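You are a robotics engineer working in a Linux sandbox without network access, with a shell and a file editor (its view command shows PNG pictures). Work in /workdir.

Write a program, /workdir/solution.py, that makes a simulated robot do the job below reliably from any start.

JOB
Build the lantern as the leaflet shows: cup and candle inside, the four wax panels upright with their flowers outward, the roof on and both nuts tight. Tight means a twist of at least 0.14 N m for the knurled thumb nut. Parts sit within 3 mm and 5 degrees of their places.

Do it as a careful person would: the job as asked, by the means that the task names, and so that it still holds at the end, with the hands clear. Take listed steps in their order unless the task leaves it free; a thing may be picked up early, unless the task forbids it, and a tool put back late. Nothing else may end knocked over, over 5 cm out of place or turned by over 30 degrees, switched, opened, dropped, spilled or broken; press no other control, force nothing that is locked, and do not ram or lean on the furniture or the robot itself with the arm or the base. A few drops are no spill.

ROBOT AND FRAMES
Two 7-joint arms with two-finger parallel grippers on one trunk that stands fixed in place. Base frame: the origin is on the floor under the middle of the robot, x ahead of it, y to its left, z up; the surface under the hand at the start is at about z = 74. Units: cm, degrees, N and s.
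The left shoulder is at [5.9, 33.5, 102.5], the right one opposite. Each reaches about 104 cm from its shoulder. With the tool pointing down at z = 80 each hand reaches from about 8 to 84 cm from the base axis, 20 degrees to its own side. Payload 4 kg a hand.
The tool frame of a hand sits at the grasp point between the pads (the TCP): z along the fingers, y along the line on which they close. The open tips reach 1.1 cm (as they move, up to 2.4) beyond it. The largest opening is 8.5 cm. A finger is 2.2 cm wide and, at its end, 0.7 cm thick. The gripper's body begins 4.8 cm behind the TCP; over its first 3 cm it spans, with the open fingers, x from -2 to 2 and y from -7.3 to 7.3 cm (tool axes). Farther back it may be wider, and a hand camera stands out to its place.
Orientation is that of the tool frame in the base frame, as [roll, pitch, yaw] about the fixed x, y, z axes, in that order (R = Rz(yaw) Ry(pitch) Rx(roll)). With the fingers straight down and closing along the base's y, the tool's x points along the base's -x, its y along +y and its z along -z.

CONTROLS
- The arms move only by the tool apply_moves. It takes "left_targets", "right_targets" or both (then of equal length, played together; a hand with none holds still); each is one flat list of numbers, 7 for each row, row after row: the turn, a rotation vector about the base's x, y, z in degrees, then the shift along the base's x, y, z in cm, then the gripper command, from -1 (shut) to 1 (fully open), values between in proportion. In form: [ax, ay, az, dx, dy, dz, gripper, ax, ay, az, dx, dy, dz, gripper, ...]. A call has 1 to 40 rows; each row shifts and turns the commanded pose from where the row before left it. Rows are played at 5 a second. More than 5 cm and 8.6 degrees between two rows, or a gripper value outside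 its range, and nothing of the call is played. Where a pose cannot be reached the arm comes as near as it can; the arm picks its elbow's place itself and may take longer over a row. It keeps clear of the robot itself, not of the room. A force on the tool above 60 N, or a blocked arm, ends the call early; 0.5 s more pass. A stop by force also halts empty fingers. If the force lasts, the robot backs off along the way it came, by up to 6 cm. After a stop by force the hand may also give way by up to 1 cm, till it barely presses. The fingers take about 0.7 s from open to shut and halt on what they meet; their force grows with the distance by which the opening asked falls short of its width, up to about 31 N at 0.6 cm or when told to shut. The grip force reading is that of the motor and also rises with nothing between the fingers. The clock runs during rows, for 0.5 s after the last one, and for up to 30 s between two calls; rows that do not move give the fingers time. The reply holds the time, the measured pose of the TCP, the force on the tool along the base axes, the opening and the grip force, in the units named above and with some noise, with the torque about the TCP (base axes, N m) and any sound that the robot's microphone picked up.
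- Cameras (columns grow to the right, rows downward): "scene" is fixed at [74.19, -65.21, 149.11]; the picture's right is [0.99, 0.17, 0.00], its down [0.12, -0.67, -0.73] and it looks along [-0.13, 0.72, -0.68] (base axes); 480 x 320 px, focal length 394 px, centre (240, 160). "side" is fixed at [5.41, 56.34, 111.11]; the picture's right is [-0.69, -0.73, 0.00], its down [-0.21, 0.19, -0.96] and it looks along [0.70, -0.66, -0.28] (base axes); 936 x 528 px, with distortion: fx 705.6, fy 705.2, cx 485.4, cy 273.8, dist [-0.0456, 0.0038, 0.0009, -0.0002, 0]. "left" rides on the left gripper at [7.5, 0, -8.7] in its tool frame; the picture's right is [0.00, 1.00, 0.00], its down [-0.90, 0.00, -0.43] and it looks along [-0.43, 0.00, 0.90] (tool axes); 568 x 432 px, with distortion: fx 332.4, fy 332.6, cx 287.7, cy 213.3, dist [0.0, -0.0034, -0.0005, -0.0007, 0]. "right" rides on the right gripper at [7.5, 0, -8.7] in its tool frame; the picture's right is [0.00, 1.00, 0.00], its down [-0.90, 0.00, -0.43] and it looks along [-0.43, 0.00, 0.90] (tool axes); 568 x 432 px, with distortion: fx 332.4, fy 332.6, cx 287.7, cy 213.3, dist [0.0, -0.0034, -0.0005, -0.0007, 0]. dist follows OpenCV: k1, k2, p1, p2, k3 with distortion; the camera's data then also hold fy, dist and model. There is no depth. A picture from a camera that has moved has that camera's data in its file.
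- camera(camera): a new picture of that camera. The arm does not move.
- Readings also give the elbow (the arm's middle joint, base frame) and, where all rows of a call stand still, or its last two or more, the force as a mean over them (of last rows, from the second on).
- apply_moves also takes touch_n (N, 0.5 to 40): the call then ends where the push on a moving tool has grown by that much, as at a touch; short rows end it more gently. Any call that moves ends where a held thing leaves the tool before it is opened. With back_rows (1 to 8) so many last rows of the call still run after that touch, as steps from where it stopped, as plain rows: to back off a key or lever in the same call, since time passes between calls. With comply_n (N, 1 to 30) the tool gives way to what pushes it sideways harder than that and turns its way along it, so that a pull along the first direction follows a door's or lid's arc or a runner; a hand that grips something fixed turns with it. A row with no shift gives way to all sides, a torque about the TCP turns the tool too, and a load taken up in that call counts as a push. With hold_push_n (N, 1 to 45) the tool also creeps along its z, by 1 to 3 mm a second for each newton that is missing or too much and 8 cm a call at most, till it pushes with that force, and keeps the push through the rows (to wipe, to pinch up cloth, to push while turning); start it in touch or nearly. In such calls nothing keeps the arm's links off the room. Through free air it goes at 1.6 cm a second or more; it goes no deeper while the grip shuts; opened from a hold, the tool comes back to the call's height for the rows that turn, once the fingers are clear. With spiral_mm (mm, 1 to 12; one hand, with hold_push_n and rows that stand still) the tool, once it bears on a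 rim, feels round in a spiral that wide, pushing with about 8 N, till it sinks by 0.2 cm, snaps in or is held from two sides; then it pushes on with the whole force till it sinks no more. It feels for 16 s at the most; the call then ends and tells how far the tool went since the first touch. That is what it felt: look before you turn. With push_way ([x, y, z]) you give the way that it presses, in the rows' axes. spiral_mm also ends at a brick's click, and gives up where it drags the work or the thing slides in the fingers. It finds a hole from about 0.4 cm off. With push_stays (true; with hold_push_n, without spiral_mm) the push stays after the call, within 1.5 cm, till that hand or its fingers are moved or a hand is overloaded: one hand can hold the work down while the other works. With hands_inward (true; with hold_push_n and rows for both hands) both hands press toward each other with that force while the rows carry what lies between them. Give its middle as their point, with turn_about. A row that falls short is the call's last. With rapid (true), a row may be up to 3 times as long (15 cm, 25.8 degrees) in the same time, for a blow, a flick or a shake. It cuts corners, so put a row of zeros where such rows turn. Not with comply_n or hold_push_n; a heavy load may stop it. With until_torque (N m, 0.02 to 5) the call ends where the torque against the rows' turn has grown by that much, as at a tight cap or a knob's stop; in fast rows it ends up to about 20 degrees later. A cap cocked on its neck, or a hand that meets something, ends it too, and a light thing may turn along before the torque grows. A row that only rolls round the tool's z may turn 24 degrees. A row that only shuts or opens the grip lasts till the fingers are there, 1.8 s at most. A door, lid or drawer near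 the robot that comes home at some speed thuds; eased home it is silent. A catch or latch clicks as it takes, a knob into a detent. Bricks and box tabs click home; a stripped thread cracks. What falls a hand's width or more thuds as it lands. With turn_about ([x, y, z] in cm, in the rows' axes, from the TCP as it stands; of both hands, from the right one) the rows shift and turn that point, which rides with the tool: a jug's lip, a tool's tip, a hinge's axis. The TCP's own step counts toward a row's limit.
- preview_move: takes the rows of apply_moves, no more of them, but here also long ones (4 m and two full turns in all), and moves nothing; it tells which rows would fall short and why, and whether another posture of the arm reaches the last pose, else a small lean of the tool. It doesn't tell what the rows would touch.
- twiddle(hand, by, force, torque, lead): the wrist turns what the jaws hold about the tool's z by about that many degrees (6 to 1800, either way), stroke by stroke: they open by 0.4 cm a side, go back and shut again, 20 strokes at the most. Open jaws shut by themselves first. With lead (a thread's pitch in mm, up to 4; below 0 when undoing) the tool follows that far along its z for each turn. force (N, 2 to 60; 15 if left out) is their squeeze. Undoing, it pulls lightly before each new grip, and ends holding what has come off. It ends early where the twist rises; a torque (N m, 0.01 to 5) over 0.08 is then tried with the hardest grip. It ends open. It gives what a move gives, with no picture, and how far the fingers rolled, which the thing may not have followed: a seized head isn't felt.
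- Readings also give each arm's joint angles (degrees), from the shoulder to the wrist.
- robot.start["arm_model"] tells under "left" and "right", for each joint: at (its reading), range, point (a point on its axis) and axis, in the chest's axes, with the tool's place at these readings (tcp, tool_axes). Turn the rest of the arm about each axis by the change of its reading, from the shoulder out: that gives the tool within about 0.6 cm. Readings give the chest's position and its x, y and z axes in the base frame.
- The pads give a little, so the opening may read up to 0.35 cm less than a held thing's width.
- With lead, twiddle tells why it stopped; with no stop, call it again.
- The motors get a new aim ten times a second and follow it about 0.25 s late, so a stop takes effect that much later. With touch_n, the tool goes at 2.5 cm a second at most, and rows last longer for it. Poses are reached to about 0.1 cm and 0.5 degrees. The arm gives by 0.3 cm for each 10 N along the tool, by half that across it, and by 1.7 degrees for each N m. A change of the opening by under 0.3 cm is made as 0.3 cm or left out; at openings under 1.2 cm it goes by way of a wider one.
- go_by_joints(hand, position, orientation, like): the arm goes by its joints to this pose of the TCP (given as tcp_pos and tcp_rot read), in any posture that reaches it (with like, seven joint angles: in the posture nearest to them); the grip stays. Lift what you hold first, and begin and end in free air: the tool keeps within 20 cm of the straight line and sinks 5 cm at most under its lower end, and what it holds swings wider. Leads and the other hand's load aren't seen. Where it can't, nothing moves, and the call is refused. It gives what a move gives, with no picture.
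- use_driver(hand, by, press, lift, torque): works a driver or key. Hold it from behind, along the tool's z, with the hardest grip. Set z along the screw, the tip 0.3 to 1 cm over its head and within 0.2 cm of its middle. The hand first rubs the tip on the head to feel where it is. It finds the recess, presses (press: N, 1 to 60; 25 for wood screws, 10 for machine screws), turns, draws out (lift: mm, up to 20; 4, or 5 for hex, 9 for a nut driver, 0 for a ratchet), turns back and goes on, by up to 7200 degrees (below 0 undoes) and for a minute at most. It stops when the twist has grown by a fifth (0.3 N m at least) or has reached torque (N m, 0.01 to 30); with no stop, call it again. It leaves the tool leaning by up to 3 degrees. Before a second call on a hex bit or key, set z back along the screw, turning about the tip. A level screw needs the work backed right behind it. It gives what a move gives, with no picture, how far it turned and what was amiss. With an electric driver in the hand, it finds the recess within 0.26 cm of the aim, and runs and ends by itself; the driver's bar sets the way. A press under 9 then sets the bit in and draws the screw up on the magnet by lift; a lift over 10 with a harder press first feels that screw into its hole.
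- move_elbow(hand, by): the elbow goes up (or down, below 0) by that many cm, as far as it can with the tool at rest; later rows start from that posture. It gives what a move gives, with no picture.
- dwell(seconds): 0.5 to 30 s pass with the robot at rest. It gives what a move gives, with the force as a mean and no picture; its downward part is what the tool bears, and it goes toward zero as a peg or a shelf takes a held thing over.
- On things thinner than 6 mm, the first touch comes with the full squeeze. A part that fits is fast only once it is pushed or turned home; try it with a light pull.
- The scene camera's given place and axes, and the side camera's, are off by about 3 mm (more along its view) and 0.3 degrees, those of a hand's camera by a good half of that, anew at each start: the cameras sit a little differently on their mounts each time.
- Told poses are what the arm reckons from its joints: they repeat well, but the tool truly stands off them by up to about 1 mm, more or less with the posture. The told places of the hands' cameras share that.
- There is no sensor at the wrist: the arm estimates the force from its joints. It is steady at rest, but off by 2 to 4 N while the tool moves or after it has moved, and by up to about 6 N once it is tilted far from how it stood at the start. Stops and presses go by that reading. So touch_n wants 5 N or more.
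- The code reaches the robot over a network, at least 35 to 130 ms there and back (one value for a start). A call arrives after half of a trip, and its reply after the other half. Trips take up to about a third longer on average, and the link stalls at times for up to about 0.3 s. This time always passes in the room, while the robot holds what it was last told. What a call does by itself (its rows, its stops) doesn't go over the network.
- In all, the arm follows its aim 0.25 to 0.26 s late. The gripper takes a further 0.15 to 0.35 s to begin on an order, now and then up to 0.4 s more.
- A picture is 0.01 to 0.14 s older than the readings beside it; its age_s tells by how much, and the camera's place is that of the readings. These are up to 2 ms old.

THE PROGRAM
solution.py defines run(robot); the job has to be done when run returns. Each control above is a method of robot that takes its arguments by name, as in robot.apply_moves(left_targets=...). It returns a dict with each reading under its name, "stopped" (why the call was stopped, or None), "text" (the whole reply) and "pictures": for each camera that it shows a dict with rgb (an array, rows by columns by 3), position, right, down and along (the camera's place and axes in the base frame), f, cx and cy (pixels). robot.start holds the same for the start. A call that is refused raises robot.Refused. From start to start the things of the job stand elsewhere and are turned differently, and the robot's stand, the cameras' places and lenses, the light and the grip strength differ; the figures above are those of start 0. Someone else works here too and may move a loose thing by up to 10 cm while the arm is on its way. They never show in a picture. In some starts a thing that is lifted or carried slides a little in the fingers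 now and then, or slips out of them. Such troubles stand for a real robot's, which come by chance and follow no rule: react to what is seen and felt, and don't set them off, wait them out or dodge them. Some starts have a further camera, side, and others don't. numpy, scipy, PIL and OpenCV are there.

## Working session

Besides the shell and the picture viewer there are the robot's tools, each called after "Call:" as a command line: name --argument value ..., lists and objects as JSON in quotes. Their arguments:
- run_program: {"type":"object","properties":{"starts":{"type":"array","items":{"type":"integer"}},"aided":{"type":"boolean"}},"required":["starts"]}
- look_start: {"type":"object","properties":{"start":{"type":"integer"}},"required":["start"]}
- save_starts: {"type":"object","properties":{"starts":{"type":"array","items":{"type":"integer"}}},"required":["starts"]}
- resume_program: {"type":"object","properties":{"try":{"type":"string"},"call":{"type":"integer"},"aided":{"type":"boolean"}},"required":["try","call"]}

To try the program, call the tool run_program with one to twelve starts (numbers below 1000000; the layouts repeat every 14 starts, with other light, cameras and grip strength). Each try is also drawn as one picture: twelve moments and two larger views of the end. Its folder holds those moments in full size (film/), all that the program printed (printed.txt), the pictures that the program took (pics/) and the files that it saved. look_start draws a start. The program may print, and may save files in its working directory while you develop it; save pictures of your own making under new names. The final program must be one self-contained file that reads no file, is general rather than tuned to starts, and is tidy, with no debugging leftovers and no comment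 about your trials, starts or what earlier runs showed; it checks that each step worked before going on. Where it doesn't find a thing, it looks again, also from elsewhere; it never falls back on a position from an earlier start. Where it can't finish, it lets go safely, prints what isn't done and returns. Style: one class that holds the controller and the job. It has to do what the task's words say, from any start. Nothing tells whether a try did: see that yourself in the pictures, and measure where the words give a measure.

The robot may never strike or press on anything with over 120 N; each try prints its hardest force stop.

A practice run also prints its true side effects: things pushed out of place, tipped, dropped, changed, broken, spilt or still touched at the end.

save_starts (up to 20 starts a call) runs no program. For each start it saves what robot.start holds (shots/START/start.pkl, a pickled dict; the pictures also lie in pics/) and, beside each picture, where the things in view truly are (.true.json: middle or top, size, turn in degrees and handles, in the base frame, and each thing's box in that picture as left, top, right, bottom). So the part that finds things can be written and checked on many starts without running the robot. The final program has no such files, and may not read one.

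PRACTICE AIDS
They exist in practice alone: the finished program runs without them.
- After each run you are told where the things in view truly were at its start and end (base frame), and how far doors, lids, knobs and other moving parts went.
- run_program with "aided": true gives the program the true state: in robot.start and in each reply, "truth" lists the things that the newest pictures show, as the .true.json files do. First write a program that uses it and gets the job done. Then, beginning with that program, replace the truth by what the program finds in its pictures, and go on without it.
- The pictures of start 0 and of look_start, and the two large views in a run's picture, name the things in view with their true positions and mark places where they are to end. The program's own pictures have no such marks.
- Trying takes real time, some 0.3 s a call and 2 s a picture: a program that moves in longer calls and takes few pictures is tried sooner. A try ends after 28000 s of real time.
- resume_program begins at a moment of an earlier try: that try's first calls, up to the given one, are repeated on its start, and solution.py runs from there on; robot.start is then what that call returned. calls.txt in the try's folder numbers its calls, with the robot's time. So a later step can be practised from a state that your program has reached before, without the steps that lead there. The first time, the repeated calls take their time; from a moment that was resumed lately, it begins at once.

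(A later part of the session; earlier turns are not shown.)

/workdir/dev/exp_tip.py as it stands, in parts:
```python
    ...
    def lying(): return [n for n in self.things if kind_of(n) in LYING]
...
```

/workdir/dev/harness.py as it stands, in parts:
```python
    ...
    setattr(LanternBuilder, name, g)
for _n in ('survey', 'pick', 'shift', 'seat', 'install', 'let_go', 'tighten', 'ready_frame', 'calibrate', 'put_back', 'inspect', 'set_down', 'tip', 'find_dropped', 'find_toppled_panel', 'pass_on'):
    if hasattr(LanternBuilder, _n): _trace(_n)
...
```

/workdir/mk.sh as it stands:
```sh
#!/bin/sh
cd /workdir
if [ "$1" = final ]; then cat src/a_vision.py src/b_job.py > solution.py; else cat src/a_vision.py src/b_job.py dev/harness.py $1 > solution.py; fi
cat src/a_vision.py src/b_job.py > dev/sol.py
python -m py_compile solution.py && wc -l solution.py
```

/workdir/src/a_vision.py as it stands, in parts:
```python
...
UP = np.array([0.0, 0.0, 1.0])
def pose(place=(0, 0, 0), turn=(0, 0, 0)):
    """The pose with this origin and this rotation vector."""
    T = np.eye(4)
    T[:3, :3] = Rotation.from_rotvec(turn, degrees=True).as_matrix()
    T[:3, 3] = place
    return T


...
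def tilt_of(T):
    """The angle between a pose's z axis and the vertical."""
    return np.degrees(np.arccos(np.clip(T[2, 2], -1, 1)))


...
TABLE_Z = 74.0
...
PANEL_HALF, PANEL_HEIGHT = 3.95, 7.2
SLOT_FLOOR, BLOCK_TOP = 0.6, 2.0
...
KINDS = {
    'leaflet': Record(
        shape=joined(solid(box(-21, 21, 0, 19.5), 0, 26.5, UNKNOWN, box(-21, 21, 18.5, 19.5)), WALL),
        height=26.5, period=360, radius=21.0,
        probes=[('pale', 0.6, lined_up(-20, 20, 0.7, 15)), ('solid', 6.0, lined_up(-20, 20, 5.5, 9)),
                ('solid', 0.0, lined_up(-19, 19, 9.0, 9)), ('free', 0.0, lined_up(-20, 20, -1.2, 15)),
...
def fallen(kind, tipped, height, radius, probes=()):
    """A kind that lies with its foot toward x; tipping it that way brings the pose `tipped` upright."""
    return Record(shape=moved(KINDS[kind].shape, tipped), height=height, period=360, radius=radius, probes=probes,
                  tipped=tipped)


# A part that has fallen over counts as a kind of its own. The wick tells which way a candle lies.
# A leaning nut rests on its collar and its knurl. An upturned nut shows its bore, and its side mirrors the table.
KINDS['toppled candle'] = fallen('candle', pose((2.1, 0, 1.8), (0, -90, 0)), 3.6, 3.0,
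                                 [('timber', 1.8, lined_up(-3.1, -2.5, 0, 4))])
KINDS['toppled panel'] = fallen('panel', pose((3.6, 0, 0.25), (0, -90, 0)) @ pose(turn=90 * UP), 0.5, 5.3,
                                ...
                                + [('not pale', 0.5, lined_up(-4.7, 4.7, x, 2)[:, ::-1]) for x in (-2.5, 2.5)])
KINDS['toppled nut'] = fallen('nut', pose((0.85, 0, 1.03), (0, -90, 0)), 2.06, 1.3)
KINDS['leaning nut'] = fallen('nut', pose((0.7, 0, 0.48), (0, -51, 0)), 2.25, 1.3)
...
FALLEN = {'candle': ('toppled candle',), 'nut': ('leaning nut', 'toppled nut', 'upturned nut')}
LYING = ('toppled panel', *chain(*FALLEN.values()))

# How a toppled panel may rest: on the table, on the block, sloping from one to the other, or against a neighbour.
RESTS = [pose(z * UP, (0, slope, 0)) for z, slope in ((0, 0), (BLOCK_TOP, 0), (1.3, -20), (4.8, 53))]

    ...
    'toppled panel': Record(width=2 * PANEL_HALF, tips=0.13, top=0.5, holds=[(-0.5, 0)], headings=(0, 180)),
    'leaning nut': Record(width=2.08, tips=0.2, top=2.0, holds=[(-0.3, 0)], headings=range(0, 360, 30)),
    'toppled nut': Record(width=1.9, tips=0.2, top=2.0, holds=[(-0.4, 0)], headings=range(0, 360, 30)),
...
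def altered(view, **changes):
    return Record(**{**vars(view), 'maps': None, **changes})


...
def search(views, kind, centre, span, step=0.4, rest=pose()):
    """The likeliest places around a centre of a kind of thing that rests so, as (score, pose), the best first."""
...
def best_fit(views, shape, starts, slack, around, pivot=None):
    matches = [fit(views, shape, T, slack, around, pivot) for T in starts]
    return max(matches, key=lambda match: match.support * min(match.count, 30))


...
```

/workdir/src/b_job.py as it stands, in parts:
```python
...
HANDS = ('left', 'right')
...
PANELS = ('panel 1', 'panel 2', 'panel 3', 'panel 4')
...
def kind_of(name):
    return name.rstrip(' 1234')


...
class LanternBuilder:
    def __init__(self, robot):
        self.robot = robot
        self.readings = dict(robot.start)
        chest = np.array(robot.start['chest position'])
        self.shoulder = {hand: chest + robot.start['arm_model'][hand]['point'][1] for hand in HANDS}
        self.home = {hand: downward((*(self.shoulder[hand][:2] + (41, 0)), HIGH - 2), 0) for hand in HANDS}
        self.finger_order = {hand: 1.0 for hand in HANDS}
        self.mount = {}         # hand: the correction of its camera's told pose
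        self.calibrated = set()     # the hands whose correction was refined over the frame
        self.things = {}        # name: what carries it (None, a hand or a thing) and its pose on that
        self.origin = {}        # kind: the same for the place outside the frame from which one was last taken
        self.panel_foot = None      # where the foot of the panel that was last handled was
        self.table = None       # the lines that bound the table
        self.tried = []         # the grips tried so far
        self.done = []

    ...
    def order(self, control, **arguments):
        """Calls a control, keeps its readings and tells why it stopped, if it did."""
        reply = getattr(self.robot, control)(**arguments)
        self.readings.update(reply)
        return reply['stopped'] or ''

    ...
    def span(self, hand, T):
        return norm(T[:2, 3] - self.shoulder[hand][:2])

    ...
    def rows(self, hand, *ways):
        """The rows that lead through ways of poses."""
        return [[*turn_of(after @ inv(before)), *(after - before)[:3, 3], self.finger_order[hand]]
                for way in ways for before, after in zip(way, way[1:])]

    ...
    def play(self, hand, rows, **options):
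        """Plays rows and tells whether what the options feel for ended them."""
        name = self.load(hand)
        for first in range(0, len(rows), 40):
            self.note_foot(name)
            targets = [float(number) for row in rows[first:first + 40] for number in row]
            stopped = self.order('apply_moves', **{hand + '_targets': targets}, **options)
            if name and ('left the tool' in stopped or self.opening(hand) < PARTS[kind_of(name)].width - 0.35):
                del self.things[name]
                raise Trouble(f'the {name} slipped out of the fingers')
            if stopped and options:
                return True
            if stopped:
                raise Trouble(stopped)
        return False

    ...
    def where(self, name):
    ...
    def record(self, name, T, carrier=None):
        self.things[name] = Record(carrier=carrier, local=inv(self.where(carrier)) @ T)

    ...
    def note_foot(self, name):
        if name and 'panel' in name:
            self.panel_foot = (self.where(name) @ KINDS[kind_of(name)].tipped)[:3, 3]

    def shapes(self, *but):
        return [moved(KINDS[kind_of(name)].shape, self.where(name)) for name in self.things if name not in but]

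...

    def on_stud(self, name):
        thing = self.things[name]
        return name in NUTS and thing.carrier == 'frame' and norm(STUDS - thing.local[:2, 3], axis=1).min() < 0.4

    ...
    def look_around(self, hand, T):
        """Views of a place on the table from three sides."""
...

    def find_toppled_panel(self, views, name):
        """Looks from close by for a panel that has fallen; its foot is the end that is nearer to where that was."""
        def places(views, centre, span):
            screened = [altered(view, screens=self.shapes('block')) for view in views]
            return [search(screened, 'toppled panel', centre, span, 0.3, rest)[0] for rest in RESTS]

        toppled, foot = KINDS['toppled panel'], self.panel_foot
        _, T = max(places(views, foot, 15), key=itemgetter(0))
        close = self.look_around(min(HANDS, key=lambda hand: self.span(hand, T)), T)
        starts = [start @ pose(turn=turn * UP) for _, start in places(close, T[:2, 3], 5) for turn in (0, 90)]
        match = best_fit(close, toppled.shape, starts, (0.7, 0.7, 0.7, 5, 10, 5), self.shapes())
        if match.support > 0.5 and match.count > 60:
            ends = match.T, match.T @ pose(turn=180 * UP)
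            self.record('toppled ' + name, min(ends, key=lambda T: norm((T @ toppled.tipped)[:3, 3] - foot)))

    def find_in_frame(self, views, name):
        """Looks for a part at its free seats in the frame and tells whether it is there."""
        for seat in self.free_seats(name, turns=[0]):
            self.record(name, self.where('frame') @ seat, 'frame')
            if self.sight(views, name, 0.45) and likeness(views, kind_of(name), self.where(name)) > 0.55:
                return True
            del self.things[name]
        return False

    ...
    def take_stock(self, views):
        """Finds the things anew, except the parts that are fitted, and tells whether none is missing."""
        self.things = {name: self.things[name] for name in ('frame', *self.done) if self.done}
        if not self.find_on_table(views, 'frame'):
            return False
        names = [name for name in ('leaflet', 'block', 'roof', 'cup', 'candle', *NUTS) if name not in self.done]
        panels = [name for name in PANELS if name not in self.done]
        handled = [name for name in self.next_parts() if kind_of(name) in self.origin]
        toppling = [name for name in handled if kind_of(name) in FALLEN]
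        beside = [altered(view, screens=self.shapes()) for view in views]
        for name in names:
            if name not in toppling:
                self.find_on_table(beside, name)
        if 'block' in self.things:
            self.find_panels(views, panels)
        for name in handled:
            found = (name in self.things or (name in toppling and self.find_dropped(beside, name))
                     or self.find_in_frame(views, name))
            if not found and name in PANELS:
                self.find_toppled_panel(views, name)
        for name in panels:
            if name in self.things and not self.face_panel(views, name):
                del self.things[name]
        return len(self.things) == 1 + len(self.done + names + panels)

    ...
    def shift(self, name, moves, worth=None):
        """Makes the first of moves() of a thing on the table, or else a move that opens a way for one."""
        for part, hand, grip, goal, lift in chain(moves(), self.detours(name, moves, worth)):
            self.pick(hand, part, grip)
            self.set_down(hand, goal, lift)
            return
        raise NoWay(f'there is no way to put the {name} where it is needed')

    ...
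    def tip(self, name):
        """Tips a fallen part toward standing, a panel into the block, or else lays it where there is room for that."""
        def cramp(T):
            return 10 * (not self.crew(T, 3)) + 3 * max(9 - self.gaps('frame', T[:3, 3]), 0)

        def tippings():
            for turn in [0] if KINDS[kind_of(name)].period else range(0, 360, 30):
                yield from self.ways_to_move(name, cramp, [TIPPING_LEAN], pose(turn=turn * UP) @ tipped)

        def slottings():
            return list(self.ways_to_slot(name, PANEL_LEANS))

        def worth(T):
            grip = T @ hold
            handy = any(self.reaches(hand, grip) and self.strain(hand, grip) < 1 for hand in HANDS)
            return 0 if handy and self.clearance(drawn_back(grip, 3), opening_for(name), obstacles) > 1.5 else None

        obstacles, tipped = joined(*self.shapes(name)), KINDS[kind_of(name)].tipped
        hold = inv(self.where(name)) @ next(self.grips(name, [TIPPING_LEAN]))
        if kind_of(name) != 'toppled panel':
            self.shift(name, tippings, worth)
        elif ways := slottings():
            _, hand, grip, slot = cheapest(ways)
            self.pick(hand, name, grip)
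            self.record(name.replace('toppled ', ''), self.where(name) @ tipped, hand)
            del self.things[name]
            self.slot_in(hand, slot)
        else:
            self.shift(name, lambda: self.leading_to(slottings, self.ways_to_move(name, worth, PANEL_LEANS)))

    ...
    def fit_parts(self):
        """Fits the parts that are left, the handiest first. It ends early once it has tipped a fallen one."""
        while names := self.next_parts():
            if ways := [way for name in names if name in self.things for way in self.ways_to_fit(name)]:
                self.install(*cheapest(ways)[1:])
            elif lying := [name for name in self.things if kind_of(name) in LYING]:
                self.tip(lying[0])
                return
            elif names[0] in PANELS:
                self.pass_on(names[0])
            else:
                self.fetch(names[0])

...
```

```bash
cd /workdir && cp src/a_vision.py dev/a_v10.py && cp src/b_job.py dev/b_v10.py && python - <<'EOF'
import re
a=open('src/a_vision.py').read(); b=open('src/b_job.py').read()
def rep(s,old,new):
    assert s.count(old)==1,(s.count(old),old); return s.replace(old,new)
a=rep(a,"""# A leaning nut rests on its collar and its knurl. An upturned nut shows its bore, and its side mirrors the table.
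""","""# A leaning nut rests on its collar and its knurl. An upturned nut shows its bore, and its side mirrors the table.
# A perched panel stands on the block beside its slot.
""")
a=rep(a,"""KINDS['toppled nut'] = fallen(""","""KINDS['perched panel'] = KINDS['panel']
KINDS['toppled nut'] = fallen(""")
a=rep(a,"LYING = ('toppled panel', *chain","LYING = ('toppled panel', 'perched panel', *chain")
a=rep(a,"""# How a toppled panel may rest: on the table, on the block, sloping from one to the other, or against a neighbour.
RESTS = [pose(z * UP, (0, slope, 0)) for z, slope in ((0, 0), (BLOCK_TOP, 0), (1.3, -20), (4.8, 53))]""",
"""# How a fallen panel may rest: on the table, on the block, from one to the other, against a neighbour, or upright.
RESTS = [pose(z * UP, (0, slope, 0)) for z, slope in ((0, 0), (BLOCK_TOP, 0), (1.3, -20), (4.8, 53), (5.6, 86))]""")
a=rep(a,"""    'leaning nut': Record(width=2.08, tips=0.2""","""    'perched panel': Record(width=0.5, tips=6.2, top=PANEL_HEIGHT, holds=[(0, 0), (-2.5, 0), (2.5, 0)],
                            headings=(0, 180)),
    'leaning nut': Record(width=2.08, tips=0.2""")
old=b[b.index("    def find_toppled_panel("):b.index("    def find_in_frame(")]
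b=rep(b,old,'''    def find_fallen_panel(self, name):
        """Looks from close by for a panel that was lost; its foot is the end that is nearer to where that was."""
        toppled, foot = KINDS['toppled panel'], self.panel_foot
        close = self.look_around(min(HANDS, key=lambda hand: self.span(hand, foot)), foot)
        screened = [altered(view, screens=self.shapes('block')) for view in close]
        starts = [T @ pose(turn=turn * UP) for rest in RESTS for turn in (0, 90)
                  for _, T in search(screened, 'toppled panel', foot[:2, 3], 11, 0.3, rest)[:2]]
        match = best_fit(close, toppled.shape, starts, (0.7, 0.7, 0.7, 5, 10, 5), self.shapes())
        if match.support > 0.5 and match.count > 60:
            ends = match.T, match.T @ pose(turn=180 * UP)
            T = min(ends, key=lambda T: norm((T @ toppled.tipped - foot)[:3, 3]))
            if tilt_of(T @ toppled.tipped) < 20:
                self.record('perched ' + name, T @ toppled.tipped)
            else:
                self.record('toppled ' + name, T)

''')
b=rep(b,"""            if not found and name in PANELS:
                self.find_toppled_panel(views, name)
""","""            if not found and name in PANELS and not self.lying():
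                self.find_fallen_panel(name)
""")
b=rep(b,"""    def on_stud(self, name):""","""    def lying(self):
        return [name for name in self.things if kind_of(name) in LYING]

    def on_stud(self, name):""")
b=rep(b,"""            elif lying := [name for name in self.things if kind_of(name) in LYING]:
                self.tip(lying[0])
""","""            elif self.lying():
                self.tip(self.lying()[0])
""")
b=rep(b,"""            self.panel_foot = (self.where(name) @ KINDS[kind_of(name)].tipped)[:3, 3]""",
"""            self.panel_foot = pose((*(self.where(name) @ KINDS[kind_of(name)].tipped)[:2, 3], TABLE_Z))""")
b=rep(b,"""        self.panel_foot = None      # where the foot of the panel that was last handled was""",
"""        self.panel_foot = None      # the place on the table under the foot of the panel that was last handled""")
b=rep(b,"""            self.note_foot(name)
            targets = [float(number) for row in rows[first:first + 40] for number in row]
            stopped = self.order('apply_moves', **{hand + '_targets': targets}, **options)
""","""            targets = [float(number) for row in rows[first:first + 40] for number in row]
            stopped = self.order('apply_moves', **{hand + '_targets': targets}, **options)
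            self.note_foot(name)
""")
b=rep(b,"""        if kind_of(name) != 'toppled panel':
            self.shift(name, tippings, worth)""","""        if 'panel' not in name:
            self.shift(name, tippings, worth)""")
b=rep(b,"name.replace('toppled ', '')","name.partition(' ')[2]")
open('src/a_vision.py','w').write(a); open('src/b_job.py','w').write(b)
h=open('dev/harness.py').read().replace("'find_toppled_panel'","'find_fallen_panel'"); open('dev/harness.py','w').write(h)
EOF
grep -n "note_foot\|panel_foot" src/b_job.py; grep -h "left the tool\|slipped" runs/04[01]*/log.txt | cut -c1-330 | head -30
```

```text
103:        self.panel_foot = None      # the place on the table under the foot of the panel that was last handled
178:            self.note_foot(name)
279:    def note_foot(self, name):
281:            self.panel_foot = pose((*(self.where(name) @ KINDS[kind_of(name)].tipped)[:2, 3], TABLE_Z))
397:        toppled, foot = KINDS['toppled panel'], self.panel_foot
747:        self.note_foot(name)
    #215 apply l n18 t345.3 p[59.47, 26.96, 84.1] r[-179.9, -0.4, -0.4] F[-0.6, 1.2, 0.3] w0.0 g24.5 J3,7 3.6,-3.7 stopped in row 4 (left hand): the held thing left the tool; the commanded pose is now the measured one L<[59.52 26.96 81.19] y0.0 t0.1>
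  ! seat: the nut 1 slipped out of the fingers
  ! install: the nut 1 slipped out of the fingers
    #317 apply l n16 t688.9 p[57.93, -8.07, 87.4] r[-179.9, -0.4, -45.4] F[0.2, 2.5, -2.5] w0.0 g22.2 J3,7 -11.0,2.8 stopped in row 5 (left hand): the held thing left the tool; the commanded pose is now the measured one L<[57.93 -8.06 84.45] y-45.0 t0.0>
  ! seat: the nut 1 slipped out of the fingers
  ! install: the nut 1 slipped out of the fingers
    #168 apply l n23 t288.4 p[48.14, 10.44, 93.07] r[-179.6, 0.0, -55.6] F[-0.6, 0.0, 1.0] w0.0 g22.7 J3,7 -13.0,20.8 stopped in row 8 (left hand): the held thing left the tool; the commanded pose is now the measured one L<[48.15 10.51 86.04] y-55.6 t0.4>
  ! seat: the panel 2 slipped out of the fingers
  ! install: the panel 2 slipped out of the fingers
    #257 apply l n37 t463.9 p[48.24, 12.39, 93.07] r[-179.8, 0.1, 91.8] F[-0.6, 0.2, 1.4] w0.0 g22.2 J3,7 13.3,-111.0 stopped in row 7 (left hand): the held thing left the tool; the commanded pose is now the measured one L<[48.22 12.4  86.05] y-88.2 t0.2>
  ! seat: the panel 2 slipped out of the fingers
  ! install: the panel 2 slipped out of the fingers
    #143 apply l n18 t249.7 p[59.69, 21.94, 93.04] r[-179.8, 0.1, -26.5] F[-1.4, 0.2, -1.5] w0.0 g32.0 J3,7 -7.1,11.3 stopped in row 7 (left hand): the held thing left the tool; the commanded pose is now the measured one L<[59.71 21.96 85.99] y-26.5 t0.2>
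  ! seat: the panel 1 slipped out of the fingers
  ! install: the panel 1 slipped out of the fingers
    #225 apply l n7 t406.0 p[51.48, 14.44, 82.31] r[179.6, 35.9, 54.2] F[-1.2, 1.9, -0.1] w2.73 g0.1 J3,7 1.9,-40.1 stopped in row 1 (left hand): the held thing left the tool; the commanded pose is now the measured one L<[50.66 13.25 77.12] y144.0 t0.3>
  ! seat: stopped in row 1 (left hand): the held thing left the tool; the commanded pose is now the measured one
  ! tip: stopped in row 1 (left hand): the held thing left the tool; the commanded pose is now the measured one
  ! seat: the panel 3 slipped out of the fingers
  ! put_back: the panel 3 slipped out of the fingers
    #347 apply l n7 t656.0 p[57.34, 22.26, 89.6] r[-179.5, 41.7, 54.0] F[-0.4, 2.2, 1.6] w6.67 g1.7 J3,7 -4.1,-45.2 stopped in row 7 (left hand): the held thing left the tool; the commanded pose is now the measured one L<[56.36 20.97 84.71] y143.8 t0.4>
  ! seat: stopped in row 7 (left hand): the held thing left the tool; the commanded pose is now the measured one
  ! tip: stopped in row 7 (left hand): the held thing left the tool; the commanded pose is now the measured one
  ! seat: the panel 3 slipped out of the fingers
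  ! put_back: the panel 3 slipped out of the fingers
    #49 apply r n12 t97.9 p[67.02, -7.02, 86.66] r[179.9, 0.0, 0.0] F[-0.7, 0.2, 0.3] w1.4 g1.0 J3,7 -6.9,-25.8 stopped in row 5 (right hand): the held thing left the tool; the commanded pose is now the measured one L<[67.06 -7.03 83.64] y0.0 t0.2>
  ! seat: the cup slipped out of the fingers
  ! install: the cup slipped out of the fingers
    #202 apply r n3 t330.6 p[74.04, -21.52, 81.58] r[179.8, 0.1, 41.5] F[0.8, 0.6, -0.7] w0.0 g31.4 J3,7 -13.9,27.1 stopped in row 3 (right hand): the held thing left the tool; the commanded pose is now the measured one L<[ 74.05 -21.53  76.98] y41.5 t0.2>
  ! install: the roof slipped out of the fingers
```

```bash
cd /workdir && python - <<'EOF'
b=open('src/b_job.py').read()
def rep(s,old,new):
    assert s.count(old)==1,(s.count(old),old); return s.replace(old,new)
b=rep(b,"""    def note_foot(self, name):
        if name and 'panel' in name:
""","""    def note_foot(self, name):
        \"\"\"Keeps in mind where a panel is in case it gets lost, unless another one is still to be looked for.\"\"\"
        complete = sum('panel' in other for other in self.things) == len(PANELS)
        if name and 'panel' in name and (complete or self.panel_foot is None):
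""")
b=rep(b,"# the place on the table under the foot of the panel that was last handled","# the place on the table under the foot of a panel that was handled")
open('src/b_job.py','w').write(b)
d=open('dev/exp_drop.py').read()
d+='''
_rf0 = LanternBuilder.ready_frame
def _rf(self):
    if not _dropped: _rf0(self)
LanternBuilder.ready_frame = _rf
'''
open('dev/exp_drop.py','w').write(d)
EOF
cat dev/mock.py | head -60; ./mk.sh dev/exp_drop.py
```

```text
"""offline kinematic test of the planner: no physics, no pictures"""
from rv import *
import time
LAY=pickle.load(open('/workdir/dev/layouts.pkl','rb')); TAB=pickle.load(open('/workdir/dev/tables.pkl','rb'))
STARTS={n:{k:v for k,v in pickle.load(open(f'/workdir/shots/{n}/start.pkl','rb')).items() if k!='pictures'} for n in range(14)}
class R:
    class Refused(Exception): pass
class Mock(LanternBuilder):
    def __init__(s,n,rng):
        r=R(); r.start=STARTS[n]
        super().__init__(r); s.log=[]; s.T={h:s.home[h] for h in HANDS}; s.n=n; s.w={h:8.5 for h in HANDS}; s.warn={}; s.target=None
        for h in HANDS: s.readings[h+'_joint angles']=[0]*7
        nuts=iter(NUTS)
        for k,c,y in LAY[n]:
            T=pose((*c[:2],74),y*UP)
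            if k=='leaflet': T=T@pose((0,-9.4,0))
            if k=='panel': continue
            s.record(next(nuts) if k=='nut' else k,T)
        for name,y in zip(PANELS,SLOTS): s.record(name,s.where('block')@pose((0,y,SLOT_FLOOR),180*rng.integers(2)*UP),'block')
        if n in TAB: s.table=TAB[n]['table']
        else: s.table=ConvexHull(put(s.where('leaflet'),at_height(box(-33,35,-46,14),0))[:,:2]).equations
        s.mount={h:np.eye(4) for h in HANDS}
    def tool(s,h): return s.T[h]
    def opening(s,h): return s.w[h]
    def note(s,key,val):
        import traceback; key=f'{key}@{s.target}/'+'.'.join(f.name for f in traceback.extract_stack()[-6:-3]); s.warn[key]=min(s.warn.get(key,99),round(float(val),1))
    def order(s,control,**k):
        if control!='apply_moves': return 'torque'
        h='left' if 'left_targets' in k else 'right'; rows=np.reshape(k[h+'_targets'],(-1,7)); load=s.load(h)
        skip=[n for n in s.things if n==load or (n==s.target and not load)]
        obs={n:moved(KINDS[kind_of(n)].shape,s.where(n)) for n in s.things if n not in skip}; allobs=joined(*obs.values())
        for r in rows:
            if norm(r[:3])>8.6 or norm(r[3:6])>5: s.note('ROW',-norm(r[3:6]))
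            T=s.T[h].copy(); T[:3,:3]=pose(turn=r[:3])[:3,:3]@T[:3,:3]; T[:3,3]+=r[3:6]; s.T[h]=T
            sg=1 if h=='right' else -1; J=s.readings[h+'_joint angles']; j=J[6]*sg; J[6]=sg*(j+wrap(s.spin(h,T)-j))
            if abs(J[6])>172: s.note('J7',-abs(J[6]))
            w=(r[6]+1)/2*8.5
            s.w[h]=PARTS[kind_of(s.target)].width if w==0 else w
            d=norm(s.to_wrist(h,T))
            if d>73.2: s.note('far',-d)
            if d<33: s.note('near',d)
            if norm(T[:2,3]-s.T[other_hand(h)][:2,3])<17: s.note('hands',norm(T[:2,3]-s.T[other_hand(h)][:2,3]))
            if wrist_bend(s.to_wrist(h,T),T)>114: s.note('bend',-wrist_bend(s.to_wrist(h,T),T))
            if norm((s.to_wrist(h,T)+s.shoulder[h]-s.T[other_hand(h)][:3,3])[:2])<16: s.note('wrists',norm((s.to_wrist(h,T)+s.shoulder[h]-s.T[other_hand(h)][:3,3])[:2]))
            if s.clearance(T,s.w[h],allobs)<0.5:
                for n,o in obs.items():
                    c=s.clearance(T,s.w[h],o)
                    if c<(0.5 if n=='leaflet' else -0.3): s.note('hit '+n,c)
            B=hand_balls(s.w[h]); low=np.min(put(T,B[:,:3])[:,2]-B[:,3])-74
            if low<-0.35: s.note('table',low)
            if load and 'leaflet' in obs:
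                c=distance(obs['leaflet'],put(s.where(load),footprint(kind_of(load)))).min()
                if c<0.5: s.note('load-leaflet',c)
    def look(s,h): return None
    def sight(s,*a): return True
    def face_panel(s,*a): return True
    def check_load(s,*a): pass
    def sight_stud(s,*a): pass
    def sight_carrier(s,*a): pass
    def survey(s):
1812 solution.py
```

Call:
run_program --starts '[0,2,9,7,1,4,6,8]' --aided true

```text
start 0: the program ran to its end; ended at 589 s after 288 calls; force stops 0; side effects: none; picture: runs/046_start0/film.png
truly, at the start (base frame, cm): lantern frame middle [67.8, 8.7, 79.0], turned -160.0 degrees; candle cup middle [64.6, -17.5, 75.1], turned 61.0 degrees; votive candle middle [71.1, -21.2, 76.7], turned -114.0 degrees; flower wax panel middle [51.1, 16.0, 78.2], turned -40.0 degrees; flower wax panel middle [54.1, 19.6, 78.2], turned -40.0 degrees; flower wax panel middle [57.2, 23.3, 78.2], turned -40.0 degrees; flower wax panel middle [60.3, 27.0, 78.2], turned -40.0 degrees; lantern roof middle [83.4, -9.5, 76.3], turned -53.0 degrees; knurled thumb nut middle [59.7, -4.6, 74.8], turned 74.0 degrees; knurled thumb nut middle [79.6, 0.6, 74.8], turned -45.0 degrees; slotted panel block middle [55.7, 21.5, 75.0], turned -40.0 degrees; lantern leaflet middle [80.9, 29.8, 87.3], turned -40.0 degrees
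truly, at the end (base frame, cm): lantern frame middle [60.9, 6.6, 79.0], turned -132.0 degrees; candle cup middle [64.6, -17.5, 75.1], turned 61.0 degrees; votive candle middle [71.1, -21.2, 76.7], turned -114.0 degrees; flower wax panel middle [57.6, 9.5, 79.0], turned -132.0 degrees; flower wax panel middle [63.8, 9.8, 79.0], turned 138.0 degrees; flower wax panel middle [58.0, 3.3, 79.0], turned -42.0 degrees; flower wax panel middle [64.1, 3.6, 79.0], turned 48.0 degrees; lantern roof middle [83.4, -9.5, 76.3], turned -53.0 degrees; knurled thumb nut middle [59.7, -4.6, 74.8], turned 74.0 degrees; knurled thumb nut middle [79.6, 0.6, 74.8], turned -45.0 degrees; slotted panel block middle [55.7, 21.5, 75.0], turned -40.0 degrees; lantern leaflet middle [80.9, 29.8, 87.3], turned -40.0 degrees
Setback: dropped on purpose.
Setback: dropped on purpose.
The lantern is built.

start 2: the program ran to its end; ended at 465 s after 242 calls; force stops 0; side effects: none; picture: runs/046_start2/film.png
truly, at the start (base frame, cm): lantern frame middle [56.0, 0.9, 79.0], turned 135.0 degrees; candle cup middle [62.3, 18.0, 75.1], turned 93.0 degrees; votive candle middle [54.0, -15.1, 76.7], turned 150.0 degrees; flower wax panel middle [39.8, 2.4, 78.2], turned -39.0 degrees; flower wax panel middle [42.8, 6.2, 78.2], turned -39.0 degrees; flower wax panel middle [45.8, 9.9, 78.2], turned -39.0 degrees; flower wax panel middle [48.8, 13.7, 78.2], turned -39.0 degrees; lantern roof middle [70.8, -4.2, 76.3], turned -139.0 degrees; knurled thumb nut middle [59.5, 26.9, 74.8], turned 136.0 degrees; knurled thumb nut middle [65.1, 5.2, 74.8], turned 59.0 degrees; slotted panel block middle [44.3, 8.0, 75.0], turned -39.0 degrees
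truly, at the end (base frame, cm): lantern frame middle [56.0, 0.9, 79.0], turned 135.0 degrees; candle cup middle [62.3, 18.0, 75.1], turned 93.0 degrees; votive candle middle [54.0, -15.1, 76.7], turned 150.0 degrees; flower wax panel middle [53.0, 4.0, 79.0], turned -135.0 degrees; flower wax panel middle [50.0, 7.6, 76.2], turned -43.0 degrees; flower wax panel middle [59.2, -2.2, 79.0], turned 45.0 degrees; flower wax panel middle [52.9, -2.2, 79.0], turned -45.0 degrees; lantern roof middle [70.8, -4.2, 76.3], turned -139.0 degrees; knurled thumb nut middle [59.5, 26.9, 74.8], turned 136.0 degrees; knurled thumb nut middle [65.1, 5.2, 74.8], turned 59.0 degrees; slotted panel block middle [45.3, 7.9, 75.0], turned -42.0 degrees
Setback: dropped on purpose.
Setback: dropped on purpose.
Setback: there is no way to put the toppled panel 4 where it is needed.
Setback: there is no way to put the toppled panel 4 where it is needed.
Setback: there is no way to put the toppled panel 4 where it is needed.
Setback: the fingers missed the toppled panel 4.
Setback: there is no way to put the toppled panel 4 where it is needed.
Not done: panel 4.

start 9: the program ran to its end; ended at 648 s after 319 calls; force stops 0; side effects: none; picture: runs/046_start9/film.png
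truly, at the start (base frame, cm): lantern frame middle [61.0, -22.5, 79.0], turned -133.0 degrees; candle cup middle [59.9, -6.6, 75.1], turned 62.0 degrees; votive candle middle [63.1, 6.4, 76.7], turned 1.0 degrees; flower wax panel middle [39.1, 11.1, 78.2], turned -73.0 degrees; flower wax panel middle [43.7, 12.5, 78.2], turned -73.0 degrees; flower wax panel middle [48.3, 13.8, 78.2], turned -73.0 degrees; flower wax panel middle [52.9, 15.2, 78.2], turned -73.0 degrees; lantern roof middle [74.9, -14.1, 76.3], turned -110.0 degrees; knurled thumb nut middle [64.9, -0.5, 74.8], turned 128.0 degrees; knurled thumb nut middle [54.4, -3.7, 74.8], turned 168.0 degrees; slotted panel block middle [46.0, 13.2, 75.0], turned -73.0 degrees; lantern leaflet middle [80.1, 18.0, 87.3], turned -39.0 degrees
truly, at the end (base frame, cm): lantern frame middle [44.3, -6.7, 79.0], turned -145.0 degrees; candle cup middle [59.9, -6.6, 75.1], turned 62.0 degrees; votive candle middle [63.1, 6.4, 76.7], turned 1.0 degrees; flower wax panel middle [46.8, -10.3, 79.0], turned 35.0 degrees; flower wax panel middle [41.8, -3.0, 79.0], turned -145.0 degrees; flower wax panel middle [47.9, -4.2, 79.0], turned 125.0 degrees; flower wax panel middle [40.8, -9.2, 79.0], turned -55.0 degrees; lantern roof middle [74.9, -14.1, 76.3], turned -110.0 degrees; knurled thumb nut middle [64.9, -0.5, 74.8], turned 128.0 degrees; knurled thumb nut middle [54.4, -3.7, 74.8], turned 168.0 degrees; slotted panel block middle [46.0, 13.2, 75.0], turned -73.0 degrees; lantern leaflet middle [80.1, 18.0, 87.3], turned -39.0 degrees
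Setback: dropped on purpose.
Setback: dropped on purpose.
Setback: the toppled panel 4 is no longer where it was.
The lantern is built.

start 7: the program ran to its end; ended at 396 s after 216 calls; force stops 0; side effects: none; picture: runs/046_start7/film.png
truly, at the start (base frame, cm): lantern frame middle [73.3, 15.5, 79.0], turned 173.0 degrees; candle cup middle [61.2, -9.4, 75.1], turned 131.0 degrees; votive candle middle [56.1, 6.5, 76.7], turned 137.0 degrees; flower wax panel middle [47.2, 15.6, 78.2], turned -55.0 degrees; flower wax panel middle [51.1, 18.4, 78.2], turned -55.0 degrees; flower wax panel middle [55.1, 21.2, 78.2], turned -55.0 degrees; flower wax panel middle [59.0, 23.9, 78.2], turned -55.0 degrees; lantern roof middle [86.8, -3.5, 76.3], turned -44.0 degrees; knurled thumb nut middle [92.3, 4.7, 74.8], turned -58.0 degrees; knurled thumb nut middle [69.5, -4.5, 74.8], turned 137.0 degrees; slotted panel block middle [53.1, 19.8, 75.0], turned -55.0 degrees
truly, at the end (base frame, cm): lantern frame middle [65.7, 12.6, 79.0], turned -143.0 degrees; candle cup middle [61.2, -9.4, 75.1], turned 131.0 degrees; votive candle middle [56.1, 6.5, 76.7], turned 137.0 degrees; flower wax panel middle [69.2, 15.2, 79.0], turned 127.0 degrees; flower wax panel middle [63.0, 16.0, 79.0], turned -143.0 degrees; flower wax panel middle [62.2, 10.0, 79.0], turned -53.0 degrees; flower wax panel middle [68.3, 9.1, 79.0], turned 37.0 degrees; lantern roof middle [86.8, -3.5, 76.3], turned -44.0 degrees; knurled thumb nut middle [92.3, 4.7, 74.8], turned -58.0 degrees; knurled thumb nut middle [69.5, -4.5, 74.8], turned 137.0 degrees; slotted panel block middle [53.1, 19.8, 75.0], turned -55.0 degrees
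Setback: dropped on purpose.
Setback: dropped on purpose.
The lantern is built.

start 1: the program ran to its end; ended at 341 s after 187 calls; force stops 0; side effects: none; picture: runs/046_start1/film.png
truly, at the start (base frame, cm): lantern frame middle [70.0, 4.1, 79.0], turned 109.0 degrees; candle cup middle [67.8, -17.2, 75.1], turned -165.0 degrees; votive candle middle [73.5, -12.5, 76.7], turned -127.0 degrees; flower wax panel middle [45.8, 6.6, 78.2], turned -37.0 degrees; flower wax panel middle [48.7, 10.5, 78.2], turned -37.0 degrees; flower wax panel middle [51.6, 14.3, 78.2], turned -37.0 degrees; flower wax panel middle [54.5, 18.1, 78.2], turned -37.0 degrees; lantern roof middle [88.5, -16.5, 76.3], turned 117.0 degrees; knurled thumb nut middle [76.2, -20.4, 74.8], turned -16.0 degrees; knurled thumb nut middle [51.5, -10.4, 74.8], turned -89.0 degrees; slotted panel block middle [50.2, 12.4, 75.0], turned -37.0 degrees
truly, at the end (base frame, cm): lantern frame middle [57.7, -0.6, 79.0], turned 137.0 degrees; candle cup middle [67.8, -17.2, 75.1], turned -165.0 degrees; votive candle middle [73.5, -12.5, 76.7], turned -127.0 degrees; flower wax panel middle [54.8, -3.8, 79.0], turned -43.0 degrees; flower wax panel middle [60.9, -3.6, 79.0], turned 47.0 degrees; flower wax panel middle [54.5, 2.5, 79.0], turned -133.0 degrees; flower wax panel middle [60.7, 2.6, 79.0], turned 137.0 degrees; lantern roof middle [88.5, -16.5, 76.3], turned 117.0 degrees; knurled thumb nut middle [76.2, -20.4, 74.8], turned -16.0 degrees; knurled thumb nut middle [51.5, -10.4, 74.8], turned -89.0 degrees; slotted panel block middle [50.2, 12.4, 75.0], turned -37.0 degrees
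Setback: dropped on purpose.
Setback: dropped on purpose.
The lantern is built.

start 4: the program ran to its end; ended at 948 s after 466 calls; force stops 0; side effects: none; picture: runs/046_start4/film.png
truly, at the start (base frame, cm): lantern frame middle [66.9, 6.8, 79.0], turned 128.0 degrees; candle cup middle [66.1, -8.4, 75.1], turned 90.0 degrees; votive candle middle [74.9, -3.0, 76.7], turned 21.0 degrees; flower wax panel middle [46.4, 14.0, 78.2], turned -48.0 degrees; flower wax panel middle [50.0, 17.3, 78.2], turned -48.0 degrees; flower wax panel middle [53.5, 20.5, 78.2], turned -48.0 degrees; flower wax panel middle [57.1, 23.7, 78.2], turned -48.0 degrees; lantern roof middle [91.1, -4.8, 76.3], turned 160.0 degrees; knurled thumb nut middle [72.1, -22.2, 74.8], turned 72.0 degrees; knurled thumb nut middle [54.2, 5.1, 74.8], turned 155.0 degrees; slotted panel block middle [51.8, 18.9, 75.0], turned -48.0 degrees
truly, at the end (base frame, cm): lantern frame middle [63.1, 10.2, 79.0], turned 128.0 degrees; candle cup middle [66.1, -8.4, 75.1], turned 90.0 degrees; votive candle middle [74.9, -3.0, 76.7], turned 21.0 degrees; flower wax panel middle [59.7, 7.5, 79.0], turned -52.0 degrees; flower wax panel middle [65.8, 6.7, 79.0], turned 38.0 degrees; flower wax panel middle [63.2, 36.0, 74.2], turned -49.0 degrees; flower wax panel middle [57.9, 15.8, 76.1], turned -10.0 degrees; lantern roof middle [91.1, -4.8, 76.3], turned 160.0 degrees; knurled thumb nut middle [72.1, -22.2, 74.8], turned 72.0 degrees; knurled thumb nut middle [54.2, 5.1, 74.8], turned 155.0 degrees; slotted panel block middle [51.8, 18.9, 75.0], turned -48.0 degrees
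Setback: dropped on purpose.
Setback: dropped on purpose.
Setback: the panel 4 is no longer where it was.
Setback: the panel 4 is no longer where it was.
Setback: the panel 4 is no longer where it was.
Setback: the panel 4 is no longer where it was.
Setback: the panel 4 is no longer where it was.
Setback: the fingers missed the panel 4.
Setback: the panel 4 is no longer where it was.
Setback: the fingers missed the panel 4.
Setback: the panel 4 is no longer where it was.
Setback: the panel 4 is no longer where it was.
Setback: the panel 4 is no longer where it was.
Not done: panel 1, panel 4.

start 6: the program ran to its end; ended at 1559 s after 853 calls; force stops 0; side effects: none; picture: runs/046_start6/film.png
truly, at the start (base frame, cm): lantern frame middle [59.8, 3.0, 79.0], turned -142.0 degrees; candle cup middle [70.6, -33.9, 75.1], turned 144.0 degrees; votive candle middle [55.1, -9.6, 76.7], turned 21.0 degrees; flower wax panel middle [46.4, 7.8, 78.2], turned -37.0 degrees; flower wax panel middle [49.3, 11.7, 78.2], turned -37.0 degrees; flower wax panel middle [52.2, 15.5, 78.2], turned -37.0 degrees; flower wax panel middle [55.0, 19.4, 78.2], turned -37.0 degrees; lantern roof middle [74.1, -11.3, 76.3], turned -90.0 degrees; knurled thumb nut middle [52.6, -15.1, 74.8], turned -120.0 degrees; knurled thumb nut middle [66.5, -23.7, 74.8], turned -75.0 degrees; slotted panel block middle [50.7, 13.6, 75.0], turned -37.0 degrees; lantern leaflet middle [78.9, 19.3, 87.3], turned -45.0 degrees
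truly, at the end (base frame, cm): lantern frame middle [58.8, 3.4, 79.0], turned -138.0 degrees; candle cup middle [70.6, -33.9, 75.1], turned 144.0 degrees; votive candle middle [55.1, -9.6, 76.7], turned 21.0 degrees; flower wax panel middle [61.8, 0.1, 79.0], turned 42.0 degrees; flower wax panel middle [56.0, 6.6, 79.8], turned -138.0 degrees; flower wax panel middle [55.6, 0.5, 79.0], turned -48.0 degrees; flower wax panel middle [55.8, 6.7, 76.0], turned -48.0 degrees; lantern roof middle [74.1, -11.3, 76.3], turned -90.0 degrees; knurled thumb nut middle [52.6, -15.1, 74.8], turned -120.0 degrees; knurled thumb nut middle [66.5, -23.7, 74.8], turned -75.0 degrees; slotted panel block middle [50.7, 13.8, 75.0], turned -37.0 degrees; lantern leaflet middle [78.9, 19.3, 87.3], turned -45.0 degrees
Setback: dropped on purpose.
Setback: dropped on purpose.
Setback: the panel 2 does not sit as it should.
Setback: the panel 2 does not go into its seat.
Setback: the panel 2 does not sit as it should.
Setback: the panel 2 does not sit as it should.
Setback: the fingers missed the toppled panel 4.
Setback: the panel 2 does not go into its seat.
Setback: the panel 2 does not sit as it should.
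Setback: the panel 2 does not go into its seat.
Setback: the panel 2 does not sit as it should.
Setback: the panel 2 does not go into its seat.
Setback: the panel 2 does not sit as it should.
Setback: the toppled panel 4 is no longer where it was.
Not done: panel 2, panel 4.

start 8: the program ran to its end; ended at 732 s after 342 calls; force stops 0; side effects: none; picture: runs/046_start8/film.png
truly, at the start (base frame, cm): lantern frame middle [66.2, 1.8, 79.0], turned 83.0 degrees; candle cup middle [41.9, 6.2, 75.1], turned 57.0 degrees; votive candle middle [72.1, -22.9, 76.7], turned -30.0 degrees; flower wax panel middle [45.3, 15.9, 78.2], turned -43.0 degrees; flower wax panel middle [48.5, 19.4, 78.2], turned -43.0 degrees; flower wax panel middle [51.8, 22.9, 78.2], turned -43.0 degrees; flower wax panel middle [55.1, 26.4, 78.2], turned -43.0 degrees; lantern roof middle [84.1, -4.1, 76.3], turned -153.0 degrees; knurled thumb nut middle [71.8, 13.6, 74.8], turned -114.0 degrees; knurled thumb nut middle [60.6, 12.0, 74.8], turned 73.0 degrees; slotted panel block middle [50.2, 21.2, 75.0], turned -43.0 degrees; lantern leaflet middle [88.8, 24.3, 87.3], turned -48.0 degrees
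truly, at the end (base frame, cm): lantern frame middle [57.7, 0.9, 79.0], turned 82.0 degrees; candle cup middle [41.9, 6.2, 75.1], turned 57.0 degrees; votive candle middle [72.1, -22.9, 76.7], turned -30.0 degrees; flower wax panel middle [49.1, 7.9, 75.0], turned 44.0 degrees; flower wax panel middle [53.3, 1.5, 79.0], turned -98.0 degrees; flower wax panel middle [62.0, 0.3, 79.0], turned 82.0 degrees; flower wax panel middle [57.1, -3.4, 79.0], turned -8.0 degrees; lantern roof middle [84.1, -4.1, 76.3], turned -153.0 degrees; knurled thumb nut middle [71.8, 13.6, 74.8], turned -114.0 degrees; knurled thumb nut middle [60.6, 12.0, 74.8], turned 73.0 degrees; slotted panel block middle [50.2, 21.2, 75.0], turned -43.0 degrees
Setback: dropped on purpose.
Setback: dropped on purpose.
Setback: the panel 4 was not found.
Setback: the panel 4 was not found.
Setback: the panel 4 was not found.
Setback: the panel 4 was not found.
Not done: panel 4.
```

```bash
cd /workdir; for s in 2 4 6 8; do echo == $s; grep -n -E "DROP|> find_fallen|^  ! (pick|shift|seat|inspect|pass_on)|> tip|> pick|FINAL" runs/046_start$s/log.txt | cut -c1-130 | head -40; done
```

```text
== 2
65:  > pick left panel 3 <[42.74  6.27 81.61] y-38.6 t0.0>
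83:  DROP panel 3 row 3
127:  > pick left panel 1 <[48.7  13.8  81.61] y-38.6 t0.4>
173:  > pick left panel 2 <[45.73 10.03 81.61] y-38.8 t0.1>
218:  > pick right panel 3 <[42.79  6.26 81.61] y141.9 t0.6>
236:  DROP panel 3 row 4
278:  > find_fallen_panel panel 4
309:  > pick right panel 3 <[39.75  2.51 81.61] y141.7 t0.4>
356:  > tip toppled panel 4
358:  ! shift: there is no way to put the toppled panel 4 where it is needed
394:  > find_fallen_panel panel 4
422:  > tip toppled panel 4
424:  ! shift: there is no way to put the toppled panel 4 where it is needed
460:  > find_fallen_panel panel 4
488:  > tip toppled panel 4
490:  ! shift: there is no way to put the toppled panel 4 where it is needed
526:  > find_fallen_panel panel 4
554:  > tip toppled panel 4
555:  > pick left toppled panel 4 <[45.39  7.97 77.61] y52.8 t65.0>
571:  ! pick: the fingers missed the toppled panel 4
607:  > find_fallen_panel panel 4
635:  > tip toppled panel 4
637:  ! shift: there is no way to put the toppled panel 4 where it is needed
641:FINAL frame[56.0, 0.9, 79.0]y135 cup[62.3, 18.0, 75.1]y93 candle[54.0, -15.1, 76.7]y150 panel[53.0, 4.0, 79.0]y-135 panel[50.0
== 4
88:  > pick left frame <[60.85  7.66 82.11] y-52.4 t0.0>
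118:  > pick left panel 1 <[57.2  23.74 81.61] y-47.9 t0.4>
134:  DROP panel 1 row 5
181:  > find_fallen_panel panel 4
260:  > find_fallen_panel panel 4
295:  > pick left panel 3 <[46.43 14.07 81.61] y-48.3 t0.6>
340:  > pick left panel 2 <[49.97 17.29 81.61] y-48.1 t0.6>
384:  > pick left panel 1 <[53.   20.05 81.57] y-48.4 t5.5>
400:  DROP panel 1 row 5
441:  > find_fallen_panel panel 1
514:  > find_fallen_panel panel 1
548:  > tip toppled panel 1
550:  > pick left toppled panel 1 <[49.94 20.59 77.67] y10.5 t5.6>
603:  > find_fallen_panel panel 1
640:  > pick left panel 4 <[60.32 14.42 82.34] y37.0 t1.1>
647:  ! pick: the panel 4 is no longer where it was
687:  > find_fallen_panel panel 1
724:  > pick left panel 4 <[60.3  14.4  83.45] y37.0 t0.4>
741:  ! pick: the panel 4 is no longer where it was
780:  > find_fallen_panel panel 1
817:  > pick left panel 4 <[60.31 14.4  83.47] y37.0 t0.3>
824:  ! pick: the panel 4 is no longer where it was
864:  > find_fallen_panel panel 1
901:  > pick left panel 4 <[60.36 14.41 83.46] y-143.0 t0.5>
908:  ! pick: the panel 4 is no longer where it was
947:  > find_fallen_panel panel 1
984:  > pick left panel 4 <[60.38 14.42 82.44] y37.1 t0.8>
1001:  ! pick: the panel 4 is no longer where it was
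1040:  > find_fallen_panel panel 1
1077:  > pick left panel 4 <[60.4  14.41 82.4 ] y-143.0 t0.6>
1097:  ! pick: the fingers missed the panel 4
1136:  > find_fallen_panel panel 1
1173:  > pick left panel 4 <[60.41 14.45 82.14] y37.1 t1.3>
1180:  ! pick: the panel 4 is no longer where it was
1219:  > find_fallen_panel panel 1
1257:  > pick left panel 4 <[60.34 14.42 83.39] y37.0 t0.4>
1276:  ! pick: the fingers missed the panel 4
1316:  > find_fallen_panel panel 1
1353:  > pick left panel 4 <[60.42 14.44 81.76] y-143.0 t1.3>
1360:  ! pick: the panel 4 is no longer where it was
== 6
105:  > pick left panel 1 <[55.03 19.29 81.61] y-36.6 t0.1>
122:  DROP panel 1 row 5
170:  > find_fallen_panel panel 4
249:  > find_fallen_panel panel 4
284:  > pick left panel 1 <[52.14 15.45 81.61] y-36.7 t0.1>
329:  > pick left panel 3 <[46.4   7.81 81.61] y-36.8 t0.4>
373:  > pick right panel 2 <[49.27 11.64 81.62] y143.3 t1.7>
390:  DROP panel 2 row 3
432:  > find_fallen_panel panel 4
463:  > pick left panel 2 <[49.4  11.55 81.61] y-36.7 t0.4>
507:  ! inspect: the panel 2 does not sit as it should
550:  > find_fallen_panel panel 4
581:  > pick right panel 2 <[57.17  6.36 83.26] y38.4 t0.8>
681:  ! seat: the panel 2 does not go into its seat
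738:  > find_fallen_panel panel 4
769:  > pick right panel 2 <[49.1  12.03 81.61] y143.3 t0.5>
814:  ! inspect: the panel 2 does not sit as it should
857:  > find_fallen_panel panel 4
888:  > pick left panel 2 <[56.56  6.2  83.29] y-137.6 t0.6>
931:  ! inspect: the panel 2 does not sit as it should
974:  > find_fallen_panel panel 4
1004:  > tip toppled panel 4
1005:  > pick left toppled panel 4 <[54.84  7.78 81.02] y-46.9 t6.0>
1019:  ! pick: the fingers missed the toppled panel 4
1060:  > find_fallen_panel panel 4
1091:  > pick right panel 2 <[56.28  6.08 83.33] y44.0 t0.9>
1184:  ! seat: the panel 2 does not go into its seat
1239:  > find_fallen_panel panel 4
1270:  > pick left panel 2 <[49.3  11.85 81.61] y-37.2 t0.1>
1313:  ! inspect: the panel 2 does not sit as it should
1356:  > find_fallen_panel panel 4
1387:  > pick right panel 2 <[56.03  5.93 83.34] y45.3 t0.7>
1486:  ! seat: the panel 2 does not go into its seat
1541:  > find_fallen_panel panel 4
1572:  > pick right panel 2 <[49.24 11.87 81.61] y142.7 t0.6>
1617:  ! inspect: the panel 2 does not sit as it should
1660:  > find_fallen_panel panel 4
1691:  > pick left panel 2 <[55.79  5.8  83.27] y-133.5 t1.2>
1800:  ! seat: the panel 2 does not go into its seat
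1855:  > find_fallen_panel panel 4
== 8
88:  > pick left frame <[62.39  6.7  82.11] y-7.1 t0.0>
126:  > pick left panel 4 <[45.27 15.92 81.61] y-43.4 t0.1>
143:  DROP panel 4 row 5
190:  > find_fallen_panel panel 4
269:  > find_fallen_panel panel 4
304:  > pick left panel 1 <[55.11 26.46 81.61] y-43.6 t0.1>
349:  > pick left panel 3 <[48.55 19.41 81.61] y-43.1 t0.1>
393:  > pick left panel 2 <[51.81 22.92 81.61] y-43.4 t0.2>
408:  DROP panel 2 row 3
449:  > find_fallen_panel panel 4
518:  > find_fallen_panel panel 4
549:  > pick left panel 2 <[51.91 22.88 81.61] y-43.2 t0.0>
594:  ! pass_on: the panel 4 was not found
629:  > find_fallen_panel panel 4
693:  > find_fallen_panel panel 4
722:  ! pass_on: the panel 4 was not found
757:  > find_fallen_panel panel 4
821:  > find_fallen_panel panel 4
850:  ! pass_on: the panel 4 was not found
885:  > find_fallen_panel panel 4
949:  > find_fallen_panel panel 4
978:  ! pass_on: the panel 4 was not found
981:FINAL frame[57.7, 0.9, 79.0]y82 cup[41.9, 6.2, 75.1]y57 candle[72.1, -22.9, 76.7]y-30 panel[49.1, 7.9, 75.0]y44t77 panel[53.3,
```

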